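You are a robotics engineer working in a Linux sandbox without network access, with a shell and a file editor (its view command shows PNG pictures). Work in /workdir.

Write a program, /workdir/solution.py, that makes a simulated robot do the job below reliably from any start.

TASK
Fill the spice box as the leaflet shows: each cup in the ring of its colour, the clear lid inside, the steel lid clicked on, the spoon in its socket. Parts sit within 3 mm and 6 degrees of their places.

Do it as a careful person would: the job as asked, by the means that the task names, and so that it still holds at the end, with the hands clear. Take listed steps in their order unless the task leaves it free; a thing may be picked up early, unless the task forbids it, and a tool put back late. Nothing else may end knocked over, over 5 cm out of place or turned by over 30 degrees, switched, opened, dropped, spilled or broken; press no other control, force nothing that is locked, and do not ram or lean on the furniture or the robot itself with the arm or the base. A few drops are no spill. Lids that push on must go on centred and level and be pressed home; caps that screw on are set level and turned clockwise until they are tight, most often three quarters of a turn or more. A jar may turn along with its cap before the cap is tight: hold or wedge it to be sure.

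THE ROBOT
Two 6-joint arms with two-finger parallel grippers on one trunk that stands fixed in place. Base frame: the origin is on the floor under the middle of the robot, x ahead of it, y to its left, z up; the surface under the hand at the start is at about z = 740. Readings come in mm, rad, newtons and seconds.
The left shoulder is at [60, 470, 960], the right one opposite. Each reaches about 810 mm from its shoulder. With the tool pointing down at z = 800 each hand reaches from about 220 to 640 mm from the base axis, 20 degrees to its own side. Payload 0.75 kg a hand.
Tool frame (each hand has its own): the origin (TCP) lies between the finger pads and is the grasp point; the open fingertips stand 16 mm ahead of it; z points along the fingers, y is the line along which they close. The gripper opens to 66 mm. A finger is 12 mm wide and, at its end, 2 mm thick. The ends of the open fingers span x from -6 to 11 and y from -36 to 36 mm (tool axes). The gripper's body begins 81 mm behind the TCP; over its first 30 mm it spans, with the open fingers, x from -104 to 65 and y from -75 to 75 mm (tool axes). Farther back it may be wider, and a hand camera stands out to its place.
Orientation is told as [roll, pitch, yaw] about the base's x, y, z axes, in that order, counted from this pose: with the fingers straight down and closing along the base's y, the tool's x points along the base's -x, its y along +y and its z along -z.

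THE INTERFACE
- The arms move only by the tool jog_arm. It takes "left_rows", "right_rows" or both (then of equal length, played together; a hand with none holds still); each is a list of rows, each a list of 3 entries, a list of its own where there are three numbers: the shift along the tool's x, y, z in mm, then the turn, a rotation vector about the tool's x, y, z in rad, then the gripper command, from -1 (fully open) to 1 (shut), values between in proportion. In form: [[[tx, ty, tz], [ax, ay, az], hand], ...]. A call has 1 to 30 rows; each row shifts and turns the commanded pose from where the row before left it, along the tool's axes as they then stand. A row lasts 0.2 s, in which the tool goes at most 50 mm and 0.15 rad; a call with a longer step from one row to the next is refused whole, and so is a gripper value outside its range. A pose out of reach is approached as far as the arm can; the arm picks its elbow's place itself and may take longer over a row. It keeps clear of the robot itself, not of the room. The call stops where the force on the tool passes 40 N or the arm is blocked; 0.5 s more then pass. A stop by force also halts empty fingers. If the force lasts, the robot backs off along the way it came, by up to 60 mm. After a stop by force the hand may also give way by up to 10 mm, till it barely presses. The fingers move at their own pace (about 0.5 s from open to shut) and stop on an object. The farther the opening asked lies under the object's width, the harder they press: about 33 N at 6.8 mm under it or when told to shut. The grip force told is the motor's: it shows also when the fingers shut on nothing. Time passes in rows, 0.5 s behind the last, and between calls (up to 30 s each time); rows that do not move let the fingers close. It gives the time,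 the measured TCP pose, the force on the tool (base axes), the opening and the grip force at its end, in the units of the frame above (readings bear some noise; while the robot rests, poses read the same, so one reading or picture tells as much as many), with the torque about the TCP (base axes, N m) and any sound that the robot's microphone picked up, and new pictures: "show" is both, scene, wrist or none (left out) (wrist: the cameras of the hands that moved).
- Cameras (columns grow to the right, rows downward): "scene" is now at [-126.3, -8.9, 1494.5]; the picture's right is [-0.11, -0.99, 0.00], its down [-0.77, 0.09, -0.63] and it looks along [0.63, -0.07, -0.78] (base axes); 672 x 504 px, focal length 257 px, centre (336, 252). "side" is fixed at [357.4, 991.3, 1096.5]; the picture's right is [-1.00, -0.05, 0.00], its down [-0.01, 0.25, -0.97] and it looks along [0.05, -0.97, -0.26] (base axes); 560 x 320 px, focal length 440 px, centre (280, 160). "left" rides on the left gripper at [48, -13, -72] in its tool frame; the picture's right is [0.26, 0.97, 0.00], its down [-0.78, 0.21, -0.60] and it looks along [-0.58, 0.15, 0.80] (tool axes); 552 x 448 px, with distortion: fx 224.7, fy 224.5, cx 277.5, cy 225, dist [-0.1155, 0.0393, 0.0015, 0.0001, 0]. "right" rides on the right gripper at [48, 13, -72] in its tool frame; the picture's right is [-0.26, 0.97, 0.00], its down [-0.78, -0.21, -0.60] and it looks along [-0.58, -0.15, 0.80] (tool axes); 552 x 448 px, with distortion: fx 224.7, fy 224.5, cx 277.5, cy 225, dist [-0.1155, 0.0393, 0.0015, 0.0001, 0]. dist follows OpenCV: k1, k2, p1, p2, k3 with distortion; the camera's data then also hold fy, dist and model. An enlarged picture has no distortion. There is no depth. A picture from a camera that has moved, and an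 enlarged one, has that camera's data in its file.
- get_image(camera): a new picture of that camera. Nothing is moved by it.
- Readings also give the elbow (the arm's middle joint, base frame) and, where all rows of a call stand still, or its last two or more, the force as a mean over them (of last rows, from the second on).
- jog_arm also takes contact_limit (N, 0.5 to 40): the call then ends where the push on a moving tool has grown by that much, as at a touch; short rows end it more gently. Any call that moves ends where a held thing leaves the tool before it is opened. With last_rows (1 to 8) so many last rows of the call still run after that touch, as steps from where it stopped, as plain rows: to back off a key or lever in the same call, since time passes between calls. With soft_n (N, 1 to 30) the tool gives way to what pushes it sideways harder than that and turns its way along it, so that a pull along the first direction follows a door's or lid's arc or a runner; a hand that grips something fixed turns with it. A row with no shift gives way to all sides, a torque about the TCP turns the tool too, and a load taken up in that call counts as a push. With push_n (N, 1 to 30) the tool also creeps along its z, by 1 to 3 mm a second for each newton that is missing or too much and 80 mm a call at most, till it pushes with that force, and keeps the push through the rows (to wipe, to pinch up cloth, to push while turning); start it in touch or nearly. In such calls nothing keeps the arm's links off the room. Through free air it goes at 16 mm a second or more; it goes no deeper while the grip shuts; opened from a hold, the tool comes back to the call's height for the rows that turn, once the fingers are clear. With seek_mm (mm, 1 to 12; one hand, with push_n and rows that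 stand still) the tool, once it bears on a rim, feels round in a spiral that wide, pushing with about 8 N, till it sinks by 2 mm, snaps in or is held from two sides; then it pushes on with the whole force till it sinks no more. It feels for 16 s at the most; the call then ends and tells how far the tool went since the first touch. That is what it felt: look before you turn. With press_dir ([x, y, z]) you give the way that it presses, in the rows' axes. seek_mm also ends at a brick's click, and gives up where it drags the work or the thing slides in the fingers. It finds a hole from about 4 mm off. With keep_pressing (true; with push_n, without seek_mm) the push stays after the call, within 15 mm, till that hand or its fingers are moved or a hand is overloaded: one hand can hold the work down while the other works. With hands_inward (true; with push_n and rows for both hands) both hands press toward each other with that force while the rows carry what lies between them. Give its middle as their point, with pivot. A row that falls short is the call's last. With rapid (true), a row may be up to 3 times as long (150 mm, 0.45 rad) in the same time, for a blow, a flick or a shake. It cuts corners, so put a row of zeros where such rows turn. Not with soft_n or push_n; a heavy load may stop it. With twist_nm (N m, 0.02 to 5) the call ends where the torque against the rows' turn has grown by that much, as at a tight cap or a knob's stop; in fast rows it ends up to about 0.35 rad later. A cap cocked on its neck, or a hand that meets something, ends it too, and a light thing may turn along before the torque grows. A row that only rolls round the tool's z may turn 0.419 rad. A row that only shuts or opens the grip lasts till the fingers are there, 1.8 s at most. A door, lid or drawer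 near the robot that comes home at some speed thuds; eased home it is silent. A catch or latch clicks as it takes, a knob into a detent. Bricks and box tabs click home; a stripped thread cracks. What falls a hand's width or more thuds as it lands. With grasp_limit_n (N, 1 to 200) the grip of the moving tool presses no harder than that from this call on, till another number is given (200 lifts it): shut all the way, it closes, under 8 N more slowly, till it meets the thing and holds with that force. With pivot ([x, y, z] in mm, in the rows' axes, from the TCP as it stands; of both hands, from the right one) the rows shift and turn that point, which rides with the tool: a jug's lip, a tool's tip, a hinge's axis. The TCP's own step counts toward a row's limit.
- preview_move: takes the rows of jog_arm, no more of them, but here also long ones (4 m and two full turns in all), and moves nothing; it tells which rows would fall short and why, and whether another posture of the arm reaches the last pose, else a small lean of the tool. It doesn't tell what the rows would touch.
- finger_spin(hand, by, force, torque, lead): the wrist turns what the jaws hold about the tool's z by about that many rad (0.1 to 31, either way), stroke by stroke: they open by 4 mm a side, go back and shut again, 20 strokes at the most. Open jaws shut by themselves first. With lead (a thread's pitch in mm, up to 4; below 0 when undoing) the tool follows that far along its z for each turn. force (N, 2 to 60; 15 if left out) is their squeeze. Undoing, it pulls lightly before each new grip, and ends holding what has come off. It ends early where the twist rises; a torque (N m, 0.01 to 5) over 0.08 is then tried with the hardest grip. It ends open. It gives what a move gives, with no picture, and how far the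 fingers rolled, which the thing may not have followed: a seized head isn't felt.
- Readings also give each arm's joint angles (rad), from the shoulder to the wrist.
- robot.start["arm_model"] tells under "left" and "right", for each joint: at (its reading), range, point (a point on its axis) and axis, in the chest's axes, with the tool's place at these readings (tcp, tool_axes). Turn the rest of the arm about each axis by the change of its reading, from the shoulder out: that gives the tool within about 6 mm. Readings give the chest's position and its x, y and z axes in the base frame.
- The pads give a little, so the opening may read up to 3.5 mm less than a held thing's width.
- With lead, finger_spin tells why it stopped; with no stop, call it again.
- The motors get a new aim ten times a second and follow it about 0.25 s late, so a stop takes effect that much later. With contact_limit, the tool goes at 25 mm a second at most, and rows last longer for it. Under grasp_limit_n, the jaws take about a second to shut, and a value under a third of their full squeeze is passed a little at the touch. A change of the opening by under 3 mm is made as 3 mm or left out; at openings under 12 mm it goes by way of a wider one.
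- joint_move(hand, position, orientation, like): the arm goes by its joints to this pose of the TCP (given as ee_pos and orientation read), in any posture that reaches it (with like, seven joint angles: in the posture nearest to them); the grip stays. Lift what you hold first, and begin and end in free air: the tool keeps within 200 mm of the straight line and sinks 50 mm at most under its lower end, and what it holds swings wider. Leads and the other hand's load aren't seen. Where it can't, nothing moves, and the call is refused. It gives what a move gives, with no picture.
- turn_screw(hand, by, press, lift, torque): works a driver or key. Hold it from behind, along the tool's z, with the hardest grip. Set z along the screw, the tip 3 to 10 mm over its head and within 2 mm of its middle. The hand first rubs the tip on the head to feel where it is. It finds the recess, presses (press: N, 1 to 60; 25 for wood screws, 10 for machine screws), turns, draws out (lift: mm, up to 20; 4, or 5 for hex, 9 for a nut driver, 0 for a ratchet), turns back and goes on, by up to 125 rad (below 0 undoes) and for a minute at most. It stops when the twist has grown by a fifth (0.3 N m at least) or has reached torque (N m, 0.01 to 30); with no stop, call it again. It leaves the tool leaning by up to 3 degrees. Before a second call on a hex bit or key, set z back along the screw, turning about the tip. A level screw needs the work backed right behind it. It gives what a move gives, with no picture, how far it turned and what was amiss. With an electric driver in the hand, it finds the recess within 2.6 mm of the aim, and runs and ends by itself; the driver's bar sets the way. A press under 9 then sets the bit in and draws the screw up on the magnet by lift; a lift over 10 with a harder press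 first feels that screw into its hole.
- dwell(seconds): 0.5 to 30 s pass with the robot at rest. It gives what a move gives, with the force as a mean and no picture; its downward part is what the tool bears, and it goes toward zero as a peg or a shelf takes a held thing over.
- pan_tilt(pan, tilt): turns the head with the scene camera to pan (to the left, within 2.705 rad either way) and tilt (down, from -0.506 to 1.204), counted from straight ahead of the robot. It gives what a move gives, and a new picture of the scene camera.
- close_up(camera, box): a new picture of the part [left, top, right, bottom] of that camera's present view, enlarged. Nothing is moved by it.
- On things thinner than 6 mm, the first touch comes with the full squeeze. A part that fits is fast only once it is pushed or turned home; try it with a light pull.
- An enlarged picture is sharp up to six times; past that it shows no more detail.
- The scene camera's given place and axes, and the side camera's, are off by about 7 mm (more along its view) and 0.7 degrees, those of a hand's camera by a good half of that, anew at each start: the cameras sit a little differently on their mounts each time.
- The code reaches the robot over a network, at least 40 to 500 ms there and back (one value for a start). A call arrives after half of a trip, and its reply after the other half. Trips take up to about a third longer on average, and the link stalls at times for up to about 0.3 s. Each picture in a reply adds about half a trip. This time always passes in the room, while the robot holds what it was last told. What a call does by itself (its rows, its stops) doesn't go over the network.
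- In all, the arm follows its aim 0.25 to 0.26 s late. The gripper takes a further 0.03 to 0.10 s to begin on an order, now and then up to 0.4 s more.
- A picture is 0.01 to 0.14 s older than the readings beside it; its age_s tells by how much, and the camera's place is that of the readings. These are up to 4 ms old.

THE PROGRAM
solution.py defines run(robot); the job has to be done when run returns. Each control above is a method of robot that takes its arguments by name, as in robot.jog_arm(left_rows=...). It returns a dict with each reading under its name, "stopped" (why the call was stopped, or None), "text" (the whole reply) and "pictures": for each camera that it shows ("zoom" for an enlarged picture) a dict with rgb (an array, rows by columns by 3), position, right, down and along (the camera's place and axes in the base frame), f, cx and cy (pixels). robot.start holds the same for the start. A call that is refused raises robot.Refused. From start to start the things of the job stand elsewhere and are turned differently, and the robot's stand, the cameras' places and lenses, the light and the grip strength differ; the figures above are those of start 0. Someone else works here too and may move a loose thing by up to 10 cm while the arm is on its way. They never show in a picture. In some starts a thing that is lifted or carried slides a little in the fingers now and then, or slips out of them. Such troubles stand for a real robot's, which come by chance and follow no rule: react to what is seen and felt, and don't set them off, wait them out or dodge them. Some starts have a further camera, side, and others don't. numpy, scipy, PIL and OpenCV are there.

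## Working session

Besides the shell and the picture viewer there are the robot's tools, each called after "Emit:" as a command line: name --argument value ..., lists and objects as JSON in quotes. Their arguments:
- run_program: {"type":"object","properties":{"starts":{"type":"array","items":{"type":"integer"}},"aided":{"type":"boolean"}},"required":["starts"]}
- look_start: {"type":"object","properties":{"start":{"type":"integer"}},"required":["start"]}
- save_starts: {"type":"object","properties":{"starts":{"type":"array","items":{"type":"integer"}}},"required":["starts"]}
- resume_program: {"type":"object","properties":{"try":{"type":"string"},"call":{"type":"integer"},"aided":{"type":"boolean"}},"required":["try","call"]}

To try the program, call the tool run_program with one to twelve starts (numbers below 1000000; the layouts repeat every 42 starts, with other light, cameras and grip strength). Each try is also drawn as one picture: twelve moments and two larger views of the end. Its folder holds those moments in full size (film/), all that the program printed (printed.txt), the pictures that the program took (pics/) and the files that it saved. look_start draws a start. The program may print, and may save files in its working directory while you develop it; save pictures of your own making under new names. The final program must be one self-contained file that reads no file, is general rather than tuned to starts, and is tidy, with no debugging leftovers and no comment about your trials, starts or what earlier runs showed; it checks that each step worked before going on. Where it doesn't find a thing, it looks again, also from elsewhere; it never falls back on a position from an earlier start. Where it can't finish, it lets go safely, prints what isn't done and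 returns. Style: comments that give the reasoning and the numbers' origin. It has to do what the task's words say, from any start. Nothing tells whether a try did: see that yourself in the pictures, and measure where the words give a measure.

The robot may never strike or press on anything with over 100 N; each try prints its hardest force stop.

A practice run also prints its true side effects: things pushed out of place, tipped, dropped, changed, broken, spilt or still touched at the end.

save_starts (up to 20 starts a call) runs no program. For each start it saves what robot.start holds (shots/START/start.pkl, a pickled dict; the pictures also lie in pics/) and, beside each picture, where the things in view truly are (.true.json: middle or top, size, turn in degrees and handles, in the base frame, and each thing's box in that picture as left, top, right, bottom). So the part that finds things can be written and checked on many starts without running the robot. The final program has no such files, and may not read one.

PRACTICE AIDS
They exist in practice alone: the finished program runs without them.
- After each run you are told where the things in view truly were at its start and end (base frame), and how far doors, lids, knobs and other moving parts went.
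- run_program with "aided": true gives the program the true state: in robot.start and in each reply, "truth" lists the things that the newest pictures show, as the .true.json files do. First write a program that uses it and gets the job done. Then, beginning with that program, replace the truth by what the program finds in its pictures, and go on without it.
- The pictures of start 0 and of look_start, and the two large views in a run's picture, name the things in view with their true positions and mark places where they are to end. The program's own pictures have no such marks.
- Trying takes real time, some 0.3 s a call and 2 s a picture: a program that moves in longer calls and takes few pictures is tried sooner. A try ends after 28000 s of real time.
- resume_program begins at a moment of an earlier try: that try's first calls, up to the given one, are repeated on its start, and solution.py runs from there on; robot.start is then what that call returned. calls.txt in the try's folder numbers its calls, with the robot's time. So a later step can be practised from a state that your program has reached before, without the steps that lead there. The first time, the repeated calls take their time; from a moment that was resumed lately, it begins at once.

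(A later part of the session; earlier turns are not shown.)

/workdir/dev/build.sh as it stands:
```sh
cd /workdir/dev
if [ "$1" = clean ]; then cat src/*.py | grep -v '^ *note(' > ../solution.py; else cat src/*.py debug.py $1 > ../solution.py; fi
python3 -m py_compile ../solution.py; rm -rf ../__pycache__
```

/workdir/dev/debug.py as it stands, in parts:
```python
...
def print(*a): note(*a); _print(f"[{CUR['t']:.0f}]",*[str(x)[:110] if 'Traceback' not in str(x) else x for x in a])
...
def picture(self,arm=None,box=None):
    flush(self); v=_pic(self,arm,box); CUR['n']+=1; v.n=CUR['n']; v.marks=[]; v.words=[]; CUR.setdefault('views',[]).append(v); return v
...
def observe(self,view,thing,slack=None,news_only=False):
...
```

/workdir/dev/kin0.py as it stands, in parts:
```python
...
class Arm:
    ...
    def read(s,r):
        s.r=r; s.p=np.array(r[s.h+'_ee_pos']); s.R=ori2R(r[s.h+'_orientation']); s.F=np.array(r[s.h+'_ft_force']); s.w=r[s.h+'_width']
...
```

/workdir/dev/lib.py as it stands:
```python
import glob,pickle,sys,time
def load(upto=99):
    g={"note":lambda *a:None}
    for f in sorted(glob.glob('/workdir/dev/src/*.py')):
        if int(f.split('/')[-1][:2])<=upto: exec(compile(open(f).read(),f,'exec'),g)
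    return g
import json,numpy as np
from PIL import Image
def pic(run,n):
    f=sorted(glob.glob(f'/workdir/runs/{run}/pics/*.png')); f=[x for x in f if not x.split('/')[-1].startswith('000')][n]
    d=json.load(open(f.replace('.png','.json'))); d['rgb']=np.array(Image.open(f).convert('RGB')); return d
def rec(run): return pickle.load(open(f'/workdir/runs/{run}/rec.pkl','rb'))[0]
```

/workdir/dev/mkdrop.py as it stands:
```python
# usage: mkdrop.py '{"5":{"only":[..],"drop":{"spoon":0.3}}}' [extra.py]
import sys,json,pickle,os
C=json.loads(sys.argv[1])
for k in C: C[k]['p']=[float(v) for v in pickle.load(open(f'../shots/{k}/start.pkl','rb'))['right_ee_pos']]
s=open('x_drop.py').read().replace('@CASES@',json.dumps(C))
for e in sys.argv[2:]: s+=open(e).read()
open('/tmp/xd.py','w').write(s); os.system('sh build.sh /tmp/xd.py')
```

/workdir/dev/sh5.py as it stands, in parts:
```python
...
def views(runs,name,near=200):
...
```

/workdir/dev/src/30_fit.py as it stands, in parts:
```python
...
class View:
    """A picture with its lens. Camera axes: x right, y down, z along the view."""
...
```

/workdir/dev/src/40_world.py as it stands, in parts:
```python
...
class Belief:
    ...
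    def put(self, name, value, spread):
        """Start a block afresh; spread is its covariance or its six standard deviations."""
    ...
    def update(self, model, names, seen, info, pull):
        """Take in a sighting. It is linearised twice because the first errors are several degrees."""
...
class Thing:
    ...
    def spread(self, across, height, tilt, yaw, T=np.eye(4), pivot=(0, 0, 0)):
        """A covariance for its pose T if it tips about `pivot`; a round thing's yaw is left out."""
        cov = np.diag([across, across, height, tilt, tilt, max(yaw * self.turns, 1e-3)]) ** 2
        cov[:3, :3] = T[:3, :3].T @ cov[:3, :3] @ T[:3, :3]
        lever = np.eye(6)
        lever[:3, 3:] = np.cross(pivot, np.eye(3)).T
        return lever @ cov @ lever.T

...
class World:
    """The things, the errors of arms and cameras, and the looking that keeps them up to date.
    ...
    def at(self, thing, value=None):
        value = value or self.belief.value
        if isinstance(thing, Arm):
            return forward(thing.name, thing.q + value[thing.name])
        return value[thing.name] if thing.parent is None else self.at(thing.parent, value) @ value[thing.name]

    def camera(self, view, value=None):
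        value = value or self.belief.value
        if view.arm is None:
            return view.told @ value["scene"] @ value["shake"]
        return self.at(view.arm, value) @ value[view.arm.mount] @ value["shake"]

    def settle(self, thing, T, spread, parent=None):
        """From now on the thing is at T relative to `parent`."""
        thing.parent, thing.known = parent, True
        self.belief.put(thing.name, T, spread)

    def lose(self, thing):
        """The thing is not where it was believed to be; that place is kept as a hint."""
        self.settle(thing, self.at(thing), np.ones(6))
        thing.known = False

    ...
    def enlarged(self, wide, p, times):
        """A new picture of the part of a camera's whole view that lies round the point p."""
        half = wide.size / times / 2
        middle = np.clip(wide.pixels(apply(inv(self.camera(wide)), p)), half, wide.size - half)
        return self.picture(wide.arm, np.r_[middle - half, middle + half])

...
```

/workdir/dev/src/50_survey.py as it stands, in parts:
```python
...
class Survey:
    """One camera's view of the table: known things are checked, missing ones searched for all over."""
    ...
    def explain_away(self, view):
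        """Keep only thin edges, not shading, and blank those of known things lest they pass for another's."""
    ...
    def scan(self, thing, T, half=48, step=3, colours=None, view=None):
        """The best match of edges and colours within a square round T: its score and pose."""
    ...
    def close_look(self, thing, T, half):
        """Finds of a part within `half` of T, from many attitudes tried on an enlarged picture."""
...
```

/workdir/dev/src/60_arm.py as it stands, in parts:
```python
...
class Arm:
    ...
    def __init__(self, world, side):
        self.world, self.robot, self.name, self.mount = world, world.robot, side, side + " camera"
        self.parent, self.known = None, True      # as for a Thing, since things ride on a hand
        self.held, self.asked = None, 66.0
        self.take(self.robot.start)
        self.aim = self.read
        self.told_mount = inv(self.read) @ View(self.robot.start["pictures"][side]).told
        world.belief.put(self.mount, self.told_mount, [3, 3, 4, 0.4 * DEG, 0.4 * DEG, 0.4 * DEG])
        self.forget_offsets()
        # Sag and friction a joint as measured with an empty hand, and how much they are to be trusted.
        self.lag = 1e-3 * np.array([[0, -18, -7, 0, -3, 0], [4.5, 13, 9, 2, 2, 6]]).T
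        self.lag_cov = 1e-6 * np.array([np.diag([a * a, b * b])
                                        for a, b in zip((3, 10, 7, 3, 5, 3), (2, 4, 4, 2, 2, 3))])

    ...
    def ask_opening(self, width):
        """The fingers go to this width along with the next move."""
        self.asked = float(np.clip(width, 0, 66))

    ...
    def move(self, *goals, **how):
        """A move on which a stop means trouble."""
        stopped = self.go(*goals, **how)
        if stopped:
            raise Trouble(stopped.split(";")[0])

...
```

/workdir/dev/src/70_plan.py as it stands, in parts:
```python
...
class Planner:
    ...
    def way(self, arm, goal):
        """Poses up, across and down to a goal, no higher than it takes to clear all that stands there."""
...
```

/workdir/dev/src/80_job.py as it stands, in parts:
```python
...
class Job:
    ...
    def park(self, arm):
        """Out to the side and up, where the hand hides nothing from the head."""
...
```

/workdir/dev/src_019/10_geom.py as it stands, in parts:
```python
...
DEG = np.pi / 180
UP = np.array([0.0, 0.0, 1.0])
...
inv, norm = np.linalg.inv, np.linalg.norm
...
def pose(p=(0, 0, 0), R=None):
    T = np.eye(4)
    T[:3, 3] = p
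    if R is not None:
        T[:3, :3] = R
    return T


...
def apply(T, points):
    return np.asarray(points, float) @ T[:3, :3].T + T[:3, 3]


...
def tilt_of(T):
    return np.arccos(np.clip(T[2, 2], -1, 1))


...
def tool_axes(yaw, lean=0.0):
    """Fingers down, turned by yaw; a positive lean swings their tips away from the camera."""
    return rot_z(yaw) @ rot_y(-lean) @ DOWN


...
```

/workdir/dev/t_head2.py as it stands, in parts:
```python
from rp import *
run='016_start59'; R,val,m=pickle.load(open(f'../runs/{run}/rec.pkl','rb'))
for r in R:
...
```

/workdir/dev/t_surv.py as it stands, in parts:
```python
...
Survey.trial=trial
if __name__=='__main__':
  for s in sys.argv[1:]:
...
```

View /workdir/dev/m.png

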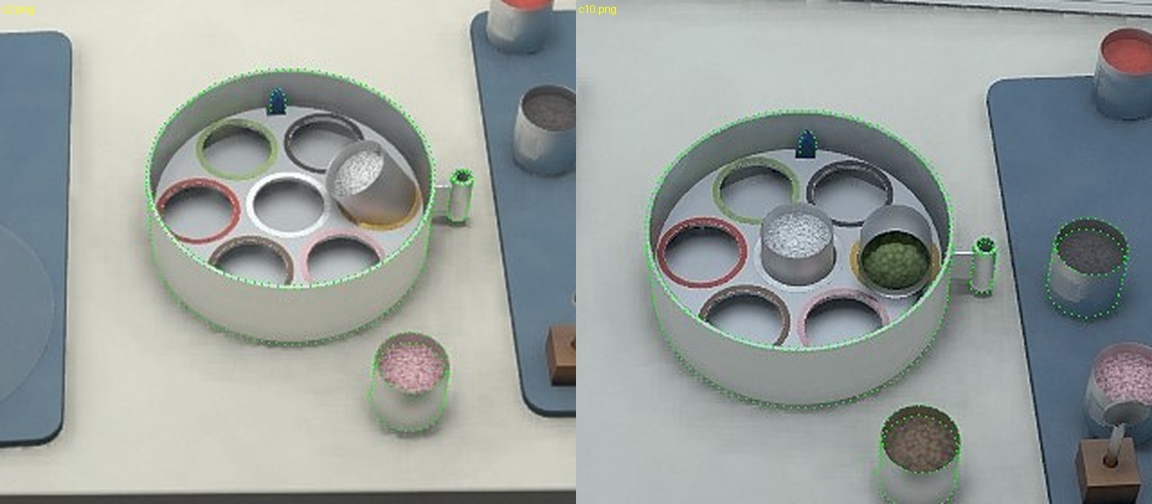

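```bash
cd /workdir/dev; cat > t_inbox.py <<'EOF'
from lib import *
G=load(); globals().update(G)
import re
def setup(run):
    R,val,mounts=pickle.load(open(f'../runs/{run}/rec.pkl','rb'))
    L=open(f'../runs/{run}/log.txt').read().split('DROPPED'); n=max(int(x) for x in re.findall(r' v(\d+) ',L[0])); name=L[1].split(' [')[0].strip()
    hint=np.array(L[1].split('[')[1].split(']')[0].split(),float)
    tiles=[pic(run,n+k) for k in (1,2,3)]
    class Fake:
        k=0
        def close_up(s,camera,box): s.k+=1; return {'pictures':{'zoom':tiles[s.k-1 if s.k<4 else 1]}}
    w=World(Fake()); 
    for t in w.things:
        if t.name in val:
            par=w.box if t is w.holder else w.holder if t in w.cups and norm(val[t.name][:3,3])<100 else w.block if t is w.spoon else None
            w.settle(t,val[t.name],np.ones(6)*1e-3,par)
    w.belief.put('scene',val['scene'],np.ones(6)*1e-3); w.table_edge=230
    thing=next(t for t in w.things if t.name==name); w.settle(thing,pose(hint-32*UP),np.ones(6)); w.lose(thing)
    sv=Survey(w,View(pic(run,0)))
    for t in (w.box,): print(w.observe(sv.views[1],t,t.spread(4,1,.01,.05)))
    for v in sv.views: sv.explain_away(v)
    return w,sv,thing
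if __name__=='__main__':
  for run in sys.argv[1:]:
    w,sv,thing=setup(run); t0=time.time()
    m=World.match
    def match(self,view,th,place,e,p):
        r=m(self,view,th,place,e,p)
        if r: X=w.camera(view)@r.pose; print(f'  {r.share:.2f}',apply(X,th.middle).round(),round(tilt_of(X)/DEG),f'own {sv.scan(th,X,0)[0]:.2f}')
        return r
    World.match=match
    F=sv.close_look(thing,w.at(thing),60); World.match=m
    print(run,[(round(f.merit,2),apply(f.found,thing.middle).round(),round(tilt_of(f.found)/DEG)) for f in F],time.time()-t0)
EOF
python3 t_inbox.py 022_start2 022_start10 | cut -c1-300 | head -70
```

```text
True
  0.58 [434. -25. 810.] 29 own 0.00
  0.65 [421. -25. 823.] 40 own 0.00
  0.62 [445. -26. 798.] 32 own 0.00
  0.62 [417. -27. 831.] 48 own 0.00
  0.57 [466.   5. 817.] 31 own 0.00
  0.57 [465.   7. 821.] 40 own 0.00
  0.53 [436.   5. 856.] 40 own 0.01
  0.59 [446.   4. 839.] 41 own 0.00
  0.57 [478.   6. 800.] 12 own 0.02
  0.56 [494.   4. 783.] 33 own 0.00
  0.58 [499.   6. 781.] 38 own 0.00
  0.55 [467.   4. 818.] 25 own 0.00
  0.61 [515.   2. 773.] 45 own 0.00
  0.58 [490.   3. 793.] 47 own 0.00
  0.49 [472.   4. 810.] 35 own 0.00
  0.58 [495.   2. 790.] 44 own 0.00
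  0.51 [435.   6. 848.] 32 own 0.01
  0.59 [486.   4. 799.] 29 own 0.00
  0.62 [487.   4. 798.] 29 own 0.00
  0.56 [495.  10. 786.] 45 own 0.00
  0.67 [485. -57. 802.] 94 own 0.15
  0.66 [486. -58. 800.] 94 own 0.16
  0.67 [487. -58. 799.] 94 own 0.15
  0.67 [485. -57. 802.] 94 own 0.15
  0.62 [464. -28. 773.] 32 own 0.00
  0.58 [460. -28. 776.] 33 own 0.00
  0.64 [440. -27. 800.] 39 own 0.00
  0.59 [461. -28. 774.] 34 own 0.00
  0.64 [482. -49. 809.] 39 own 0.00
  0.60 [482. -55. 807.] 43 own 0.01
  0.60 [465. -51. 825.] 46 own 0.00
  0.60 [482. -55. 807.] 44 own 0.01
  0.67 [476. -49. 817.] 43 own 0.00
  0.55 [477. -62. 804.] 48 own 0.10
  0.55 [473. -61. 808.] 47 own 0.11
  0.69 [478. -49. 813.] 38 own 0.00
  0.50 [500. -59. 778.] 44 own 0.09
  0.53 [480. -52. 800.] 44 own 0.08
  0.54 [500. -59. 779.] 49 own 0.09
  0.56 [520. -61. 756.] 44 own 0.09
  0.51 [493. -61. 788.] 59 own 0.05
  0.53 [464. -59. 822.] 64 own 0.04
  0.52 [447. -59. 843.] 57 own 0.06
  0.57 [500. -60. 777.] 66 own 0.03
  0.53 [469. -56. 813.] 40 own 0.05
  0.55 [477. -57. 804.] 38 own 0.08
  0.65 [480. -48. 807.] 33 own 0.00
  0.53 [473. -56. 808.] 38 own 0.09
022_start2 [(np.float64(0.67), array([485., -57., 802.]), 94)] 10.865445852279663
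True
  0.59 [438. -16. 812.] 21 own 0.01
  0.59 [422. -15. 833.] 34 own 0.00
  0.57 [431. -17. 820.] 26 own 0.00
  0.63 [425. -16. 829.] 35 own 0.00
  0.58 [429. -17. 809.] 8 own 0.02
  0.60 [454. -18. 787.] 43 own 0.11
  0.54 [462. -17. 775.] 35 own 0.07
  0.55 [433. -17. 814.] 29 own 0.00
  0.60 [442.  35. 810.] 36 own 0.01
  0.61 [414.  34. 850.] 34 own 0.01
  0.56 [429.  33. 827.] 31 own 0.00
  0.65 [441.  37. 808.] 11 own 0.01
  0.57 [457. -18. 783.] 42 own 0.12
  0.57 [448. -16. 788.] 11 own 0.06
  0.52 [455. -16. 781.] 27 own 0.07
  0.56 [465. -20. 775.] 32 own 0.04
  0.61 [434. -16. 811.] 8 own 0.03
  0.63 [427. -15. 819.] 6 own 0.03
  0.65 [437. -16. 808.] 8 own 0.03
```

```bash
cd /workdir/dev; cat > x_inbox.py <<'EOF'

_rec=Job.recover
def rec(self):
    _rec(self); w=self.world; lost=[t for t in w.cups if not t.known]
    if not lost: return
    for a in w.arms.values(): self.park(a)
    P=[]; r=self.robot; cu=r.close_up
    class Keep:
        def __getattr__(s,n):
            def g(**k):
                x=getattr(r,n)(**k); P.append(list(x['pictures'].values())[0]); return x
            return g
    w.robot=Keep(); sv=Survey(w,self.head); w.enlarged(self.head,w.at(w.box)[:3,3]+35*UP,6); S=[copy.deepcopy(w.belief)]
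    arm=w.arms['right']; arm.ask_opening(66); Q=[]
    for dx,dy,z,yaw in ((-40,0,930,0),(-20,-30,900,0.8)):
        arm.move(*self.plan.way(arm,pose(w.at(w.box)[:3,3]*[1,1,0]+(dx,dy,z),tool_axes(yaw,0.1)))); v=w.picture(arm)
        w.observe(v,w.box); Q.append((arm.q.copy(),arm.opening)); S.append(copy.deepcopy(w.belief))
    pickle.dump(dict(P=P,S=[vars(s) for s in S],Q=Q,state={t.name:(t.known,t.parent and t.parent.name) for t in w.things},truth=CUR['alltruth'],lost=lost[0].name,edge=w.table_edge,head=dict(self.robot.get_image(camera='scene')['pictures']['scene'])),open('inbox.pkl','wb'))
    raise KeyboardInterrupt
Job.recover=rec
EOF
python3 mkdrop.py '{"0":{"only":["holder","salt"],"drop":{"salt":0.72}},"3":{"only":["holder","salt"],"drop":{"salt":0.8}},"8":{"only":["holder","salt"],"drop":{"salt":0.65}},"14":{"only":["holder","salt","fennel"],"drop":{"fennel":0.8}},"5":{"only":["holder","salt","fennel"],"drop":{"fennel":0.7}},"11":{"only":["holder","salt","mustard"],"drop":{"mustard":0.7}},"13":{"only":["holder","salt","chilli"],"drop":{"chilli":0.6}},"9":{"only":["holder","salt","turmeric"],"drop":{"turmeric":0.9}},"10":{"only":["holder","salt","fennel"],"drop":{"fennel":0.92}},"2":{"only":["holder","salt"],"drop":{"salt":0.8}}}' x_inbox.py
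```

```text
(no output)
```

Emit:
run_program --starts '[0,3,8,14,5,11,13,9]' --aided true

```text
start 0: the program ran to its end; ended at 153 s after 81 calls; force stops 0; side effects: none; picture: runs/023_start0/film.png
truly, at the start (base frame, mm): spice box middle [490.0, 18.0, 768.0], turned -90.0 degrees; cup holder middle [533.0, -332.0, 759.0], turned -87.0 degrees; salt cup middle [401.0, -227.0, 770.0], turned -87.0 degrees; turmeric cup middle [309.0, -391.0, 770.0], turned -176.0 degrees; mustard seed cup middle [480.0, -190.0, 770.0], turned 95.0 degrees; fennel cup middle [394.0, -304.0, 770.0], turned -87.0 degrees; chilli powder cup middle [562.0, -145.0, 770.0], turned -87.0 degrees; cumin cup middle [390.0, -135.0, 770.0], turned -38.0 degrees; rock salt cup middle [300.0, -35.0, 761.0], turned -112.0 degrees; clear inner lid middle [373.0, 235.0, 759.0], turned -83.0 degrees; spice spoon middle [312.0, -151.0, 791.0], turned -87.0 degrees; spice box lid middle [505.0, 378.0, 774.0], turned -83.0 degrees; spice board middle [453.0, -270.0, 755.0], turned -87.0 degrees; lid board middle [442.0, 310.0, 744.0], turned -83.0 degrees
truly, at the end (base frame, mm): 
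[138] Trouble: let go for practice.
[153] Not in place: salt.
[153] END hold1y0 salt248 fenn358 must175 chil248 turm372 rock92 cumi178 clea234 stee372 spoo137y4

start 3: the program ran to its end; ended at 165 s after 89 calls; force stops 0; side effects: none; picture: runs/023_start3/film.png
truly, at the start (base frame, mm): spice box middle [490.0, -32.0, 768.0], turned -90.0 degrees; cup holder middle [553.0, -416.0, 759.0], turned -49.0 degrees; salt cup middle [402.0, -285.0, 770.0], turned -93.0 degrees; turmeric cup middle [340.0, -457.0, 770.0], turned 146.0 degrees; mustard seed cup middle [293.0, -93.0, 761.0], turned -62.0 degrees; fennel cup middle [387.0, -374.0, 770.0], turned -142.0 degrees; chilli powder cup middle [586.0, -234.0, 770.0], turned 62.0 degrees; cumin cup middle [289.0, -281.0, 770.0], turned 142.0 degrees; rock salt cup middle [497.0, -237.0, 770.0], turned 98.0 degrees; clear inner lid middle [362.0, 187.0, 759.0], turned -92.0 degrees; spice spoon middle [322.0, -201.0, 791.0], turned -93.0 degrees; spice box lid middle [514.0, 308.0, 774.0], turned -92.0 degrees; spice board middle [450.0, -333.0, 755.0], turned -93.0 degrees; lid board middle [442.0, 250.0, 744.0], turned -92.0 degrees
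truly, at the end (base frame, mm): spice box middle [475.0, -40.0, 768.0], turned -92.0 degrees; cup holder middle [476.0, -26.0, 755.0], turned -93.0 degrees; salt cup middle [378.0, -120.0, 761.0], turned -105.0 degrees; turmeric cup middle [340.0, -457.0, 770.0], turned 146.0 degrees; mustard seed cup middle [293.0, -93.0, 761.0], turned -62.0 degrees; fennel cup middle [387.0, -374.0, 770.0], turned -142.0 degrees; chilli powder cup middle [586.0, -234.0, 770.0], turned 62.0 degrees; cumin cup middle [289.0, -281.0, 770.0], turned 142.0 degrees; rock salt cup middle [497.0, -237.0, 770.0], turned 98.0 degrees; clear inner lid middle [362.0, 187.0, 759.0], turned -92.0 degrees; spice spoon middle [322.0, -201.0, 791.0], turned -93.0 degrees; spice box lid middle [514.0, 308.0, 774.0], turned -92.0 degrees; spice board middle [450.0, -333.0, 755.0], turned -93.0 degrees; spice box leaflet middle [768.0, -24.0, 873.0], turned -85.0 degrees; lid board middle [442.0, 250.0, 744.0], turned -92.0 degrees; blue napkin middle [642.0, 568.0, 765.0], its own corners [[600.0, 576.0, 741.0], [638.0, 678.0, 741.0], [592.0, 587.0, 789.0], [707.0, 444.0, 743.0]], 21% lying open
[150] Trouble: let go for practice.
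[164] Not in place: salt.
[164] END hold1y-1 salt135t90 fenn398 must233 chil285 turm397 rock197 cumi316 clea245 stee339 spoo164y-1

start 8: the program ran to its end; ended at 201 s after 84 calls; force stops 0; side effects: none; picture: runs/023_start8/film.png
truly, at the start (base frame, mm): spice box middle [490.0, 18.0, 768.0], turned -90.0 degrees; cup holder middle [581.0, -369.0, 755.0], turned -159.0 degrees; salt cup middle [448.0, -218.0, 770.0], turned -161.0 degrees; turmeric cup middle [420.0, -405.0, 770.0], turned 105.0 degrees; mustard seed cup middle [469.0, -126.0, 770.0], turned -47.0 degrees; fennel cup middle [384.0, -343.0, 770.0], turned -94.0 degrees; chilli powder cup middle [600.0, -126.0, 770.0], turned 143.0 degrees; cumin cup middle [324.0, -201.0, 770.0], turned -75.0 degrees; rock salt cup middle [315.0, -27.0, 761.0], turned -118.0 degrees; clear inner lid middle [386.0, 233.0, 759.0], turned -84.0 degrees; spice spoon middle [315.0, -140.0, 791.0], turned -90.0 degrees; spice box lid middle [520.0, 374.0, 774.0], turned -84.0 degrees; spice board middle [450.0, -265.0, 755.0], turned -90.0 degrees; lid board middle [456.0, 306.0, 744.0], turned -84.0 degrees
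truly, at the end (base frame, mm): spice box middle [431.0, -3.0, 768.0], turned -92.0 degrees; cup holder middle [432.0, 11.0, 755.0], turned -93.0 degrees; salt cup middle [426.0, -200.0, 770.0], turned 36.0 degrees; turmeric cup middle [420.0, -405.0, 770.0], turned 105.0 degrees; mustard seed cup middle [469.0, -126.0, 770.0], turned -46.0 degrees; fennel cup middle [384.0, -343.0, 770.0], turned -94.0 degrees; chilli powder cup middle [600.0, -126.0, 770.0], turned 143.0 degrees; cumin cup middle [324.0, -201.0, 770.0], turned -75.0 degrees; rock salt cup middle [315.0, -27.0, 761.0], turned -118.0 degrees; clear inner lid middle [386.0, 233.0, 759.0], turned -84.0 degrees; spice spoon middle [315.0, -140.0, 791.0], turned -90.0 degrees; spice box lid middle [520.0, 374.0, 774.0], turned -84.0 degrees; spice board middle [450.0, -265.0, 755.0], turned -90.0 degrees; lid board middle [456.0, 306.0, 744.0], turned -84.0 degrees; spice box leaflet middle [777.0, 96.0, 873.0], turned -88.0 degrees; blue napkin middle [642.0, 618.0, 765.0], its own corners [[600.0, 626.0, 741.0], [638.0, 728.0, 741.0], [592.0, 637.0, 789.0], [707.0, 494.0, 743.0]], 21% lying open
[181] Trouble: let go for practice.
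[199] Not in place: salt.
[199] END hold1y-1 salt210 fenn391 must107 chil254 turm359 rock68 cumi248 clea231 stee377 spoo121y2

start 14: the program ran to its end; ended at 261 s after 125 calls; force stops 0; side effects: none; picture: runs/023_start14/film.png
truly, at the start (base frame, mm): spice box middle [503.0, 27.0, 768.0], turned -88.0 degrees; cup holder middle [575.0, -337.0, 759.0], turned -92.0 degrees; salt cup middle [400.0, -220.0, 770.0], turned -90.0 degrees; turmeric cup middle [299.0, -355.0, 770.0], turned -85.0 degrees; mustard seed cup middle [409.0, -144.0, 770.0], turned 53.0 degrees; fennel cup middle [390.0, -297.0, 770.0], turned -90.0 degrees; chilli powder cup middle [598.0, -164.0, 770.0], turned 174.0 degrees; cumin cup middle [334.0, -224.0, 770.0], turned 128.0 degrees; rock salt cup middle [321.0, -47.0, 761.0], turned 101.0 degrees; clear inner lid middle [379.0, 238.0, 759.0], turned -88.0 degrees; spice spoon middle [315.0, -140.0, 791.0], turned -90.0 degrees; spice box lid middle [522.0, 370.0, 774.0], turned -88.0 degrees; lid board middle [454.0, 307.0, 744.0], turned -88.0 degrees; spice board middle [450.0, -265.0, 755.0], turned -90.0 degrees
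truly, at the end (base frame, mm): spice box middle [412.0, 6.0, 768.0], turned -90.0 degrees; cup holder middle [412.0, 20.0, 755.0], turned -90.0 degrees; salt cup middle [413.0, 19.0, 766.0], turned -31.0 degrees; turmeric cup middle [299.0, -355.0, 770.0], turned -85.0 degrees; mustard seed cup middle [409.0, -144.0, 770.0], turned 53.0 degrees; fennel cup middle [592.0, 60.0, 761.0], turned 49.0 degrees; chilli powder cup middle [598.0, -164.0, 770.0], turned 174.0 degrees; cumin cup middle [334.0, -224.0, 770.0], turned 128.0 degrees; rock salt cup middle [510.0, -186.0, 770.0], turned 41.0 degrees; clear inner lid middle [379.0, 238.0, 759.0], turned -88.0 degrees; spice spoon middle [315.0, -140.0, 791.0], turned -90.0 degrees; spice box lid middle [522.0, 370.0, 774.0], turned -88.0 degrees; spice board middle [450.0, -265.0, 755.0], turned -90.0 degrees; lid board middle [454.0, 307.0, 744.0], turned -88.0 degrees; blue napkin middle [642.0, 618.0, 765.0], its own corners [[600.0, 626.0, 741.0], [638.0, 728.0, 741.0], [592.0, 637.0, 789.0], [707.0, 494.0, 743.0]], 21% lying open; spice box leaflet middle [787.0, 16.0, 873.0], turned -82.0 degrees
[242] Trouble: let go for practice.
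[259] Not in place: fennel.
[259] END hold1y0 salt1 fenn132t90 must145 chil303 turm338 rock230 cumi273 clea225 stee370 spoo110y0

start 5: the program ran to its end; ended at 281 s after 135 calls; force stops 0; side effects: none; picture: runs/023_start5/film.png
truly, at the start (base frame, mm): spice box middle [473.0, 74.0, 768.0], turned -89.0 degrees; cup holder middle [575.0, -291.0, 756.0], turned 169.0 degrees; salt cup middle [400.0, -170.0, 770.0], turned -90.0 degrees; turmeric cup middle [293.0, -321.0, 770.0], turned -130.0 degrees; mustard seed cup middle [480.0, -95.0, 770.0], turned -90.0 degrees; fennel cup middle [423.0, -318.0, 770.0], turned 78.0 degrees; chilli powder cup middle [599.0, -74.0, 770.0], turned 115.0 degrees; cumin cup middle [322.0, -154.0, 770.0], turned -15.0 degrees; rock salt cup middle [298.0, 33.0, 761.0], turned 85.0 degrees; clear inner lid middle [354.0, 285.0, 759.0], turned -91.0 degrees; spice spoon middle [314.0, -90.0, 791.0], turned -90.0 degrees; spice box lid middle [505.0, 408.0, 774.0], turned -91.0 degrees; spice board middle [450.0, -215.0, 755.0], turned -90.0 degrees; lid board middle [433.0, 349.0, 744.0], turned -91.0 degrees
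truly, at the end (base frame, mm): spice box middle [327.0, 50.0, 768.0], turned -89.0 degrees; cup holder middle [327.0, 62.0, 755.0], turned -89.0 degrees; salt cup middle [327.0, 63.0, 766.0], turned -44.0 degrees; turmeric cup middle [293.0, -321.0, 770.0], turned -131.0 degrees; mustard seed cup middle [480.0, -95.0, 770.0], turned -90.0 degrees; fennel cup middle [396.0, -73.0, 770.0], turned 115.0 degrees; chilli powder cup middle [599.0, -74.0, 770.0], turned 115.0 degrees; cumin cup middle [322.0, -154.0, 770.0], turned -15.0 degrees; rock salt cup middle [306.0, 449.0, 770.0], turned 145.0 degrees; clear inner lid middle [354.0, 285.0, 759.0], turned -91.0 degrees; spice spoon middle [315.0, -90.0, 791.0], turned -90.0 degrees; spice box lid middle [505.0, 408.0, 774.0], turned -91.0 degrees; lid board middle [433.0, 349.0, 744.0], turned -91.0 degrees; spice board middle [450.0, -215.0, 755.0], turned -90.0 degrees; blue napkin middle [642.0, 668.0, 765.0], its own corners [[600.0, 676.0, 741.0], [638.0, 778.0, 741.0], [592.0, 687.0, 789.0], [707.0, 544.0, 743.0]], 21% lying open
[262] Trouble: let go for practice.
[280] Not in place: fennel.
[280] END hold1y0 salt0 fenn166 must167 chil335 turm330 rock416 cumi248 clea227 stee390 spoo49y-1

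start 11: the program ran to its end; ended at 262 s after 123 calls; force stops 0; side effects: none; picture: runs/023_start11/film.png
truly, at the start (base frame, mm): spice box middle [490.0, 18.0, 768.0], turned -90.0 degrees; cup holder middle [533.0, -338.0, 759.0], turned -92.0 degrees; salt cup middle [410.0, -223.0, 770.0], turned -92.0 degrees; turmeric cup middle [310.0, -312.0, 770.0], turned -92.0 degrees; mustard seed cup middle [476.0, -189.0, 770.0], turned -120.0 degrees; fennel cup middle [398.0, -300.0, 770.0], turned -92.0 degrees; chilli powder cup middle [582.0, -212.0, 770.0], turned -163.0 degrees; cumin cup middle [347.0, -199.0, 770.0], turned -96.0 degrees; rock salt cup middle [282.0, -67.0, 761.0], turned -70.0 degrees; clear inner lid middle [355.0, 230.0, 759.0], turned -89.0 degrees; spice spoon middle [328.0, -140.0, 791.0], turned -92.0 degrees; spice box lid middle [502.0, 358.0, 774.0], turned -89.0 degrees; spice board middle [459.0, -270.0, 755.0], turned -92.0 degrees; lid board middle [433.0, 297.0, 744.0], turned -89.0 degrees
truly, at the end (base frame, mm): spice box middle [435.0, 3.0, 768.0], turned -89.0 degrees; cup holder middle [435.0, 16.0, 755.0], turned -89.0 degrees; salt cup middle [434.0, 16.0, 766.0], turned -46.0 degrees; turmeric cup middle [310.0, -312.0, 770.0], turned -92.0 degrees; mustard seed cup middle [489.0, -91.0, 761.0], turned 22.0 degrees; fennel cup middle [398.0, -300.0, 770.0], turned -92.0 degrees; chilli powder cup middle [582.0, -212.0, 770.0], turned -163.0 degrees; cumin cup middle [347.0, -199.0, 770.0], turned -96.0 degrees; rock salt cup middle [282.0, -67.0, 761.0], turned -70.0 degrees; clear inner lid middle [355.0, 230.0, 759.0], turned -89.0 degrees; spice spoon middle [328.0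, -140.0, 791.0], turned -92.0 degrees; spice box lid middle [502.0, 358.0, 774.0], turned -89.0 degrees; spice board middle [459.0, -270.0, 755.0], turned -92.0 degrees; lid board middle [433.0, 297.0, 744.0], turned -89.0 degrees; spice box leaflet middle [764.0, -26.0, 873.0], turned -93.0 degrees; blue napkin middle [642.0, 618.0, 765.0], its own corners [[600.0, 626.0, 741.0], [638.0, 728.0, 741.0], [592.0, 637.0, 789.0], [707.0, 494.0, 743.0]], 21% lying open
[239] Trouble: let go for practice.
[260] Not in place: mustard.
[260] END hold1y0 salt1 fenn355 must80 chil320 turm300 rock118 cumi245 clea232 stee351 spoo119y-3

start 13: the program ran to its end; ended at 202 s after 113 calls; force stops 0; side effects: none; picture: runs/023_start13/film.png
truly, at the start (base frame, mm): spice box middle [498.0, -78.0, 768.0], turned -96.0 degrees; cup holder middle [516.0, -433.0, 759.0], turned -90.0 degrees; salt cup middle [388.0, -323.0, 770.0], turned -90.0 degrees; turmeric cup middle [309.0, -406.0, 770.0], turned -89.0 degrees; mustard seed cup middle [465.0, -307.0, 770.0], turned 16.0 degrees; fennel cup middle [379.0, -400.0, 770.0], turned -90.0 degrees; chilli powder cup middle [553.0, -232.0, 770.0], turned 0.0 degrees; cumin cup middle [289.0, -160.0, 761.0], turned -58.0 degrees; rock salt cup middle [288.0, -332.0, 770.0], turned -39.0 degrees; clear inner lid middle [378.0, 157.0, 759.0], turned -94.0 degrees; spice spoon middle [303.0, -243.0, 791.0], turned -90.0 degrees; spice box lid middle [534.0, 272.0, 774.0], turned -94.0 degrees; lid board middle [460.0, 217.0, 744.0], turned -94.0 degrees; spice board middle [439.0, -368.0, 755.0], turned -90.0 degrees
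truly, at the end (base frame, mm): spice box middle [438.0, -52.0, 768.0], turned -96.0 degrees; cup holder middle [438.0, -40.0, 755.0], turned -96.0 degrees; salt cup middle [440.0, -40.0, 766.0], turned -82.0 degrees; turmeric cup middle [309.0, -406.0, 770.0], turned -89.0 degrees; mustard seed cup middle [465.0, -307.0, 770.0], turned 16.0 degrees; fennel cup middle [379.0, -400.0, 770.0], turned -90.0 degrees; chilli powder cup middle [423.0, -178.0, 761.0], turned 117.0 degrees; cumin cup middle [289.0, -160.0, 761.0], turned -58.0 degrees; rock salt cup middle [288.0, -332.0, 770.0], turned -39.0 degrees; clear inner lid middle [378.0, 157.0, 759.0], turned -94.0 degrees; spice spoon middle [303.0, -243.0, 791.0], turned -90.0 degrees; spice box lid middle [534.0, 272.0, 774.0], turned -94.0 degrees; lid board middle [460.0, 217.0, 744.0], turned -94.0 degrees; spice board middle [439.0, -368.0, 755.0], turned -90.0 degrees; spice box leaflet middle [779.0, -90.0, 873.0], turned -82.0 degrees; blue napkin middle [642.0, 518.0, 765.0], its own corners [[600.0, 526.0, 741.0], [638.0, 628.0, 741.0], [592.0, 537.0, 789.0], [707.0, 394.0, 743.0]], 21% lying open
[187] Trouble: let go for practice.
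[202] Not in place: chilli.
[202] END hold2y0 salt1 fenn400 must236 chil196t90 turm335 rock288 cumi186 clea209 stee327 spoo159y6

start 9: the program ran to its end; ended at 203 s after 116 calls; force stops 0; side effects: none; picture: runs/023_start9/film.png
truly, at the start (base frame, mm): spice box middle [502.0, 16.0, 768.0], turned -92.0 degrees; cup holder middle [570.0, -370.0, 756.0], turned -73.0 degrees; salt cup middle [391.0, -225.0, 770.0], turned -162.0 degrees; turmeric cup middle [322.0, -365.0, 770.0], turned -45.0 degrees; mustard seed cup middle [386.0, -133.0, 770.0], turned 93.0 degrees; fennel cup middle [390.0, -297.0, 770.0], turned -90.0 degrees; chilli powder cup middle [595.0, -214.0, 770.0], turned 32.0 degrees; cumin cup middle [321.0, -46.0, 761.0], turned -66.0 degrees; rock salt cup middle [475.0, -210.0, 770.0], turned 168.0 degrees; clear inner lid middle [371.0, 231.0, 759.0], turned -91.0 degrees; spice spoon middle [315.0, -140.0, 791.0], turned -90.0 degrees; spice box lid middle [522.0, 353.0, 774.0], turned -91.0 degrees; spice board middle [450.0, -265.0, 755.0], turned -90.0 degrees; lid board middle [450.0, 295.0, 744.0], turned -91.0 degrees
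truly, at the end (base frame, mm): spice box middle [440.0, -5.0, 768.0], turned -88.0 degrees; cup holder middle [440.0, 9.0, 755.0], turned -89.0 degrees; salt cup middle [440.0, 8.0, 766.0], turned -175.0 degrees; turmeric cup middle [478.0, -169.0, 770.0], turned 90.0 degrees; mustard seed cup middle [386.0, -133.0, 770.0], turned 93.0 degrees; fennel cup middle [390.0, -297.0, 770.0], turned -90.0 degrees; chilli powder cup middle [595.0, -214.0, 770.0], turned 32.0 degrees; cumin cup middle [321.0, -46.0, 761.0], turned -66.0 degrees; rock salt cup middle [475.0, -211.0, 770.0], turned 168.0 degrees; clear inner lid middle [371.0, 231.0, 759.0], turned -91.0 degrees; spice spoon middle [315.0, -140.0, 791.0], turned -90.0 degrees; spice box lid middle [522.0, 353.0, 774.0], turned -91.0 degrees; spice board middle [450.0, -265.0, 755.0], turned -90.0 degrees; lid board middle [450.0, 295.0, 744.0], turned -91.0 degrees; spice box leaflet middle [793.0, 68.0, 873.0], turned -95.0 degrees; blue napkin middle [641.0, 618.0, 765.0], its own corners [[600.0, 626.0, 741.0], [638.0, 728.0, 741.0], [592.0, 637.0, 789.0], [707.0, 494.0, 743.0]], 21% lying open
[186] Trouble: let go for practice.
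[202] Not in place: turmeric.
[202] END hold1y-1 salt0 fenn348 must154 chil319 turm126t90 rock207 cumi106 clea237 stee357 spoo135y-2
```

```bash
cd /workdir/dev; sed -n 30,140p src/10_geom.py; cat src/20_shape.py; awk 'length>120{print FILENAME":"FNR": "length}' src/*.py; python3 -c "import pyflakes" 2>&1; python3 -c "import pycodestyle" 2>&1
```

```text
def rot_z(a):
    return np.array([[np.cos(a), -np.sin(a), 0], [np.sin(a), np.cos(a), 0], [0, 0, 1]])


def turn(vector):
    return Rotation.from_rotvec(vector).as_matrix()


def turn_of(R):
    return cv2.Rodrigues(np.ascontiguousarray(R[:3, :3]))[0].ravel()


def pose(p=(0, 0, 0), R=None):
    T = np.eye(4)
    T[:3, 3] = p
    if R is not None:
        T[:3, :3] = R
    return T


def nudged(T, d):
    return T @ pose(d[:3], turn(d[3:]))


def between(A, B):
    """The change that nudges A into B."""
    D = inv(A) @ B
    return np.r_[D[:3, 3], turn_of(D)]


def shifted(T, v):
    return pose(T[:3, 3] + v, T[:3, :3])


def apply(T, points):
    return np.asarray(points, float) @ T[:3, :3].T + T[:3, 3]


def unit(v):
    return v / (norm(v, axis=-1, keepdims=True) + 1e-12)


def heading(a):
    return np.stack([np.cos(a), np.sin(a), np.zeros_like(a)], -1)


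def wrap(a):
    return (a + np.pi) % (2 * np.pi) - np.pi


def yaw_of(T):
    return np.arctan2(T[1, 0] - T[0, 1], T[0, 0] + T[1, 1])


def tilt_of(T):
    return np.arccos(np.clip(T[2, 2], -1, 1))


def upright(p, yaw=0.0):
    return pose(p, rot_z(yaw))


# -------------------------------------------------------------------------------- kinematics

# From the arm model in robot.start, which is the same for both arms: waist, shoulder, elbow,
# forearm roll, wrist pitch, hand roll. The upper arm is cranked by 60 mm over its 300 mm.
SHOULDER = {"left": np.array([60.0, 470.0, 960.0]), "right": np.array([60.0, -470.0, 960.0])}
UPPER_ARM, FOREARM, HAND, CRANK = np.hypot(300, 60), 300.0, 199.7, np.arctan2(60, 300)
FLANGE = np.array([[0, 0, 1.0], [0, 1, 0], [-1, 0, 0]])
DOWN = np.diag([-1.0, 1.0, -1.0])
STRETCH = 594.0      # farthest use of the 606 mm from shoulder to wrist; the elbow needs some bend
# N m for each radian that a joint lies off its command, from the force readings while pressing.
STIFFNESS = np.array([43, 265, 227, 78, 37, 10.4])
DRIFT = 0.0005       # change of a joint's offset over a move of 300 mm


def forward(side, q):
    a, b = q[1] + CRANK, q[1] + q[2] - np.pi / 2
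    wrist = rot_z(q[0]) @ [UPPER_ARM * np.sin(a) + FOREARM * np.cos(b), 0,
                           UPPER_ARM * np.cos(a) - FOREARM * np.sin(b)]
    R = rot_z(q[0]) @ rot_y(b) @ rot_x(q[3]) @ rot_y(q[4]) @ rot_x(q[5]) @ FLANGE
    return pose(SHOULDER[side] + wrist + HAND * R[:, 2], R)


def wrist_of(side, T):
    return T[:3, 3] - HAND * T[:3, 2] - SHOULDER[side]


def joints(side, T):
    """Joint angles with the elbow up; a pose out of reach gives the stretched arm."""
    w = wrist_of(side, T)
    r, d = np.hypot(w[0], w[1]), min(norm(w), UPPER_ARM + FOREARM - 0.01)
    waist = np.arctan2(w[1], w[0])
    a = np.arctan2(r, w[2]) - np.arccos((UPPER_ARM ** 2 + d * d - FOREARM ** 2) / (2 * UPPER_ARM * d))
    b = np.arctan2(UPPER_ARM * np.cos(a) - w[2], r - UPPER_ARM * np.sin(a))
    M = (rot_z(waist) @ rot_y(b)).T @ T[:3, :3] @ FLANGE.T
    return np.array([waist, a - CRANK, b + np.pi / 2 - a + CRANK, np.arctan2(M[1, 0], -M[2, 0]),
                     np.arccos(np.clip(M[0, 0], -1, 1)), np.arctan2(M[0, 1], M[0, 2])])


def tool_axes(yaw, lean=0.0):
    """Fingers down, turned by yaw; a positive lean swings their tips away from the camera."""
    return rot_z(yaw) @ rot_y(-lean) @ DOWN


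def read_pose(reply, side):
    R = Rotation.from_euler("xyz", reply[side + "_orientation"]).as_matrix() @ DOWN
    return pose(reply[side + "_ee_pos"], R)


# ------------------------------------------------------------------------------------ shapes

class Shape:
    """What a thing shows to a camera, in its own axes (z up, origin under its middle).

    rims (x, y, z, r) and lines (from, to) are edges. walls (x, y, r, z0, z1) are tubes, which give
    an outline and hide what is behind them. Plates (x, y, z, r) and blocks (corner points) only hide, and
    domes (centre, r, x0), the parts of balls past x0, only give an outline. tints (points, colour) are
    patches of known colour. `faint` is for a thing that can be seen through.
    """

    def __init__(self, rims=(), lines=(), walls=(), plates=(), blocks=(), domes=(), tints=(), faint=False):
        self.domes, self.faint = list(domes), faint
        self.rims, self.lines, self.walls, self.plates = list(rims), list(lines), list(walls), list(plates)
        self.blocks = [ConvexHull(b).equations for b in blocks]
        self.spots = np.reshape([p for points, _ in tints for p in points], (-1, 3))
        self.colours = np.array([colour for points, colour in tints for _ in points])

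    def edges(self, eye, step):
        """Points about `step` apart on the edges as seen from `eye`, and the edges' directions."""
        points, along, lines = [], [], list(self.lines)
        for x, y, z, r in self.rims:
            a = np.linspace(0, 2 * np.pi, int(np.clip(2 * np.pi * r / step, 12, 240)), endpoint=False)
            points.append([x, y, z] + r * heading(a))
            along.append(heading(a + np.pi / 2))
        for x, y, r, z0, z1 in self.walls:
            away = np.hypot(eye[0] - x, eye[1] - y)
            for hand in (-1, 1) if away > 1.15 * r else ():
                foot = [x, y, 0] + r * heading(np.arctan2(eye[1] - y, eye[0] - x) + hand * np.arccos(r / away))
                lines.append((foot + z0 * UP, foot + z1 * UP))
        for centre, r, x0 in self.domes:
            axes = np.linalg.svd([eye - centre])[2][[1, 2, 0]]
            a = np.arange(0, 2 * np.pi, step / r)
            ring = centre + r * heading(a) @ axes + (eye - centre) * (r / norm(eye - centre)) ** 2
            points.append(ring[ring[:, 0] > x0])
            along.append((heading(a + np.pi / 2) @ axes)[ring[:, 0] > x0])
        for a, b in np.array(lines, float):
            n = int(np.clip(norm(b - a) / step, 2, 80))
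            points.append(a + (np.arange(n)[:, None] + 0.5) / n * (b - a))
            along.append(np.tile(unit(b - a), (n, 1)))
        return np.vstack(points), np.vstack(along)

    def hides(self, points, eye):
        """Which points are out of the eye's sight behind this shape."""
        ray, hidden = unit(eye - points), np.zeros(len(points), bool)
        for x, y, r, z0, z1 in self.walls:
            # The tube is taken 0.2 mm slimmer so that it does not hide its own outline.
            rel, a = points[:, :2] - [x, y], (ray[:, :2] ** 2).sum(1) + 1e-12
            b = (rel * ray[:, :2]).sum(1) / a
            root = b * b - ((rel ** 2).sum(1) - (r - 0.2) ** 2) / a
            for hand in (-1, 1):
                s = hand * np.sqrt(np.abs(root)) - b
                z = points[:, 2] + s * ray[:, 2]
                hidden |= (root > 0) & (s > 1) & (z > z0) & (z < z1)
        for x, y, z, r in self.plates:
            s = (z - points[:, 2]) / (ray[:, 2] + 1e-12)
            hidden |= (s > 0.3) & (norm(points[:, :2] + s[:, None] * ray[:, :2] - [x, y], axis=1) < r)
        for faces in self.blocks:
            closing = ray @ faces[:, :3].T + 1e-12
            s = -(points @ faces[:, :3].T + faces[:, 3]) / closing
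            enter = np.where(closing < 0, s, 0.5).max(1, initial=0.5)
            leave = np.where(closing > 0, s, np.inf).min(1)
            hidden |= enter < np.minimum(leave, norm(eye - points, axis=1))
        return hidden


def brick(xs, ys, zs):
    return [(x, y, z) for x in xs for y in ys for z in zs]


def loop(corners):
    return list(zip(corners, corners[1:] + corners[:1]))


def around(centre, r, n=6):
    return np.asarray(centre, float) + r * heading(np.arange(n) * 2 * np.pi / n)

src/25_things.py:64: 124
src/70_plan.py:270: 125
src/70_plan.py:273: 122
src/80_job.py:224: 123
src/80_job.py:285: 126
src/80_job.py:296: 124
src/80_job.py:363: 126
src/80_job.py:384: 121
Traceback (most recent call last):
  File "<string>", line 1, in <module>
    import pyflakes
ModuleNotFoundError: No module named 'pyflakes'
Traceback (most recent call last):
  File "<string>", line 1, in <module>
    import pycodestyle
ModuleNotFoundError: No module named 'pycodestyle'
```

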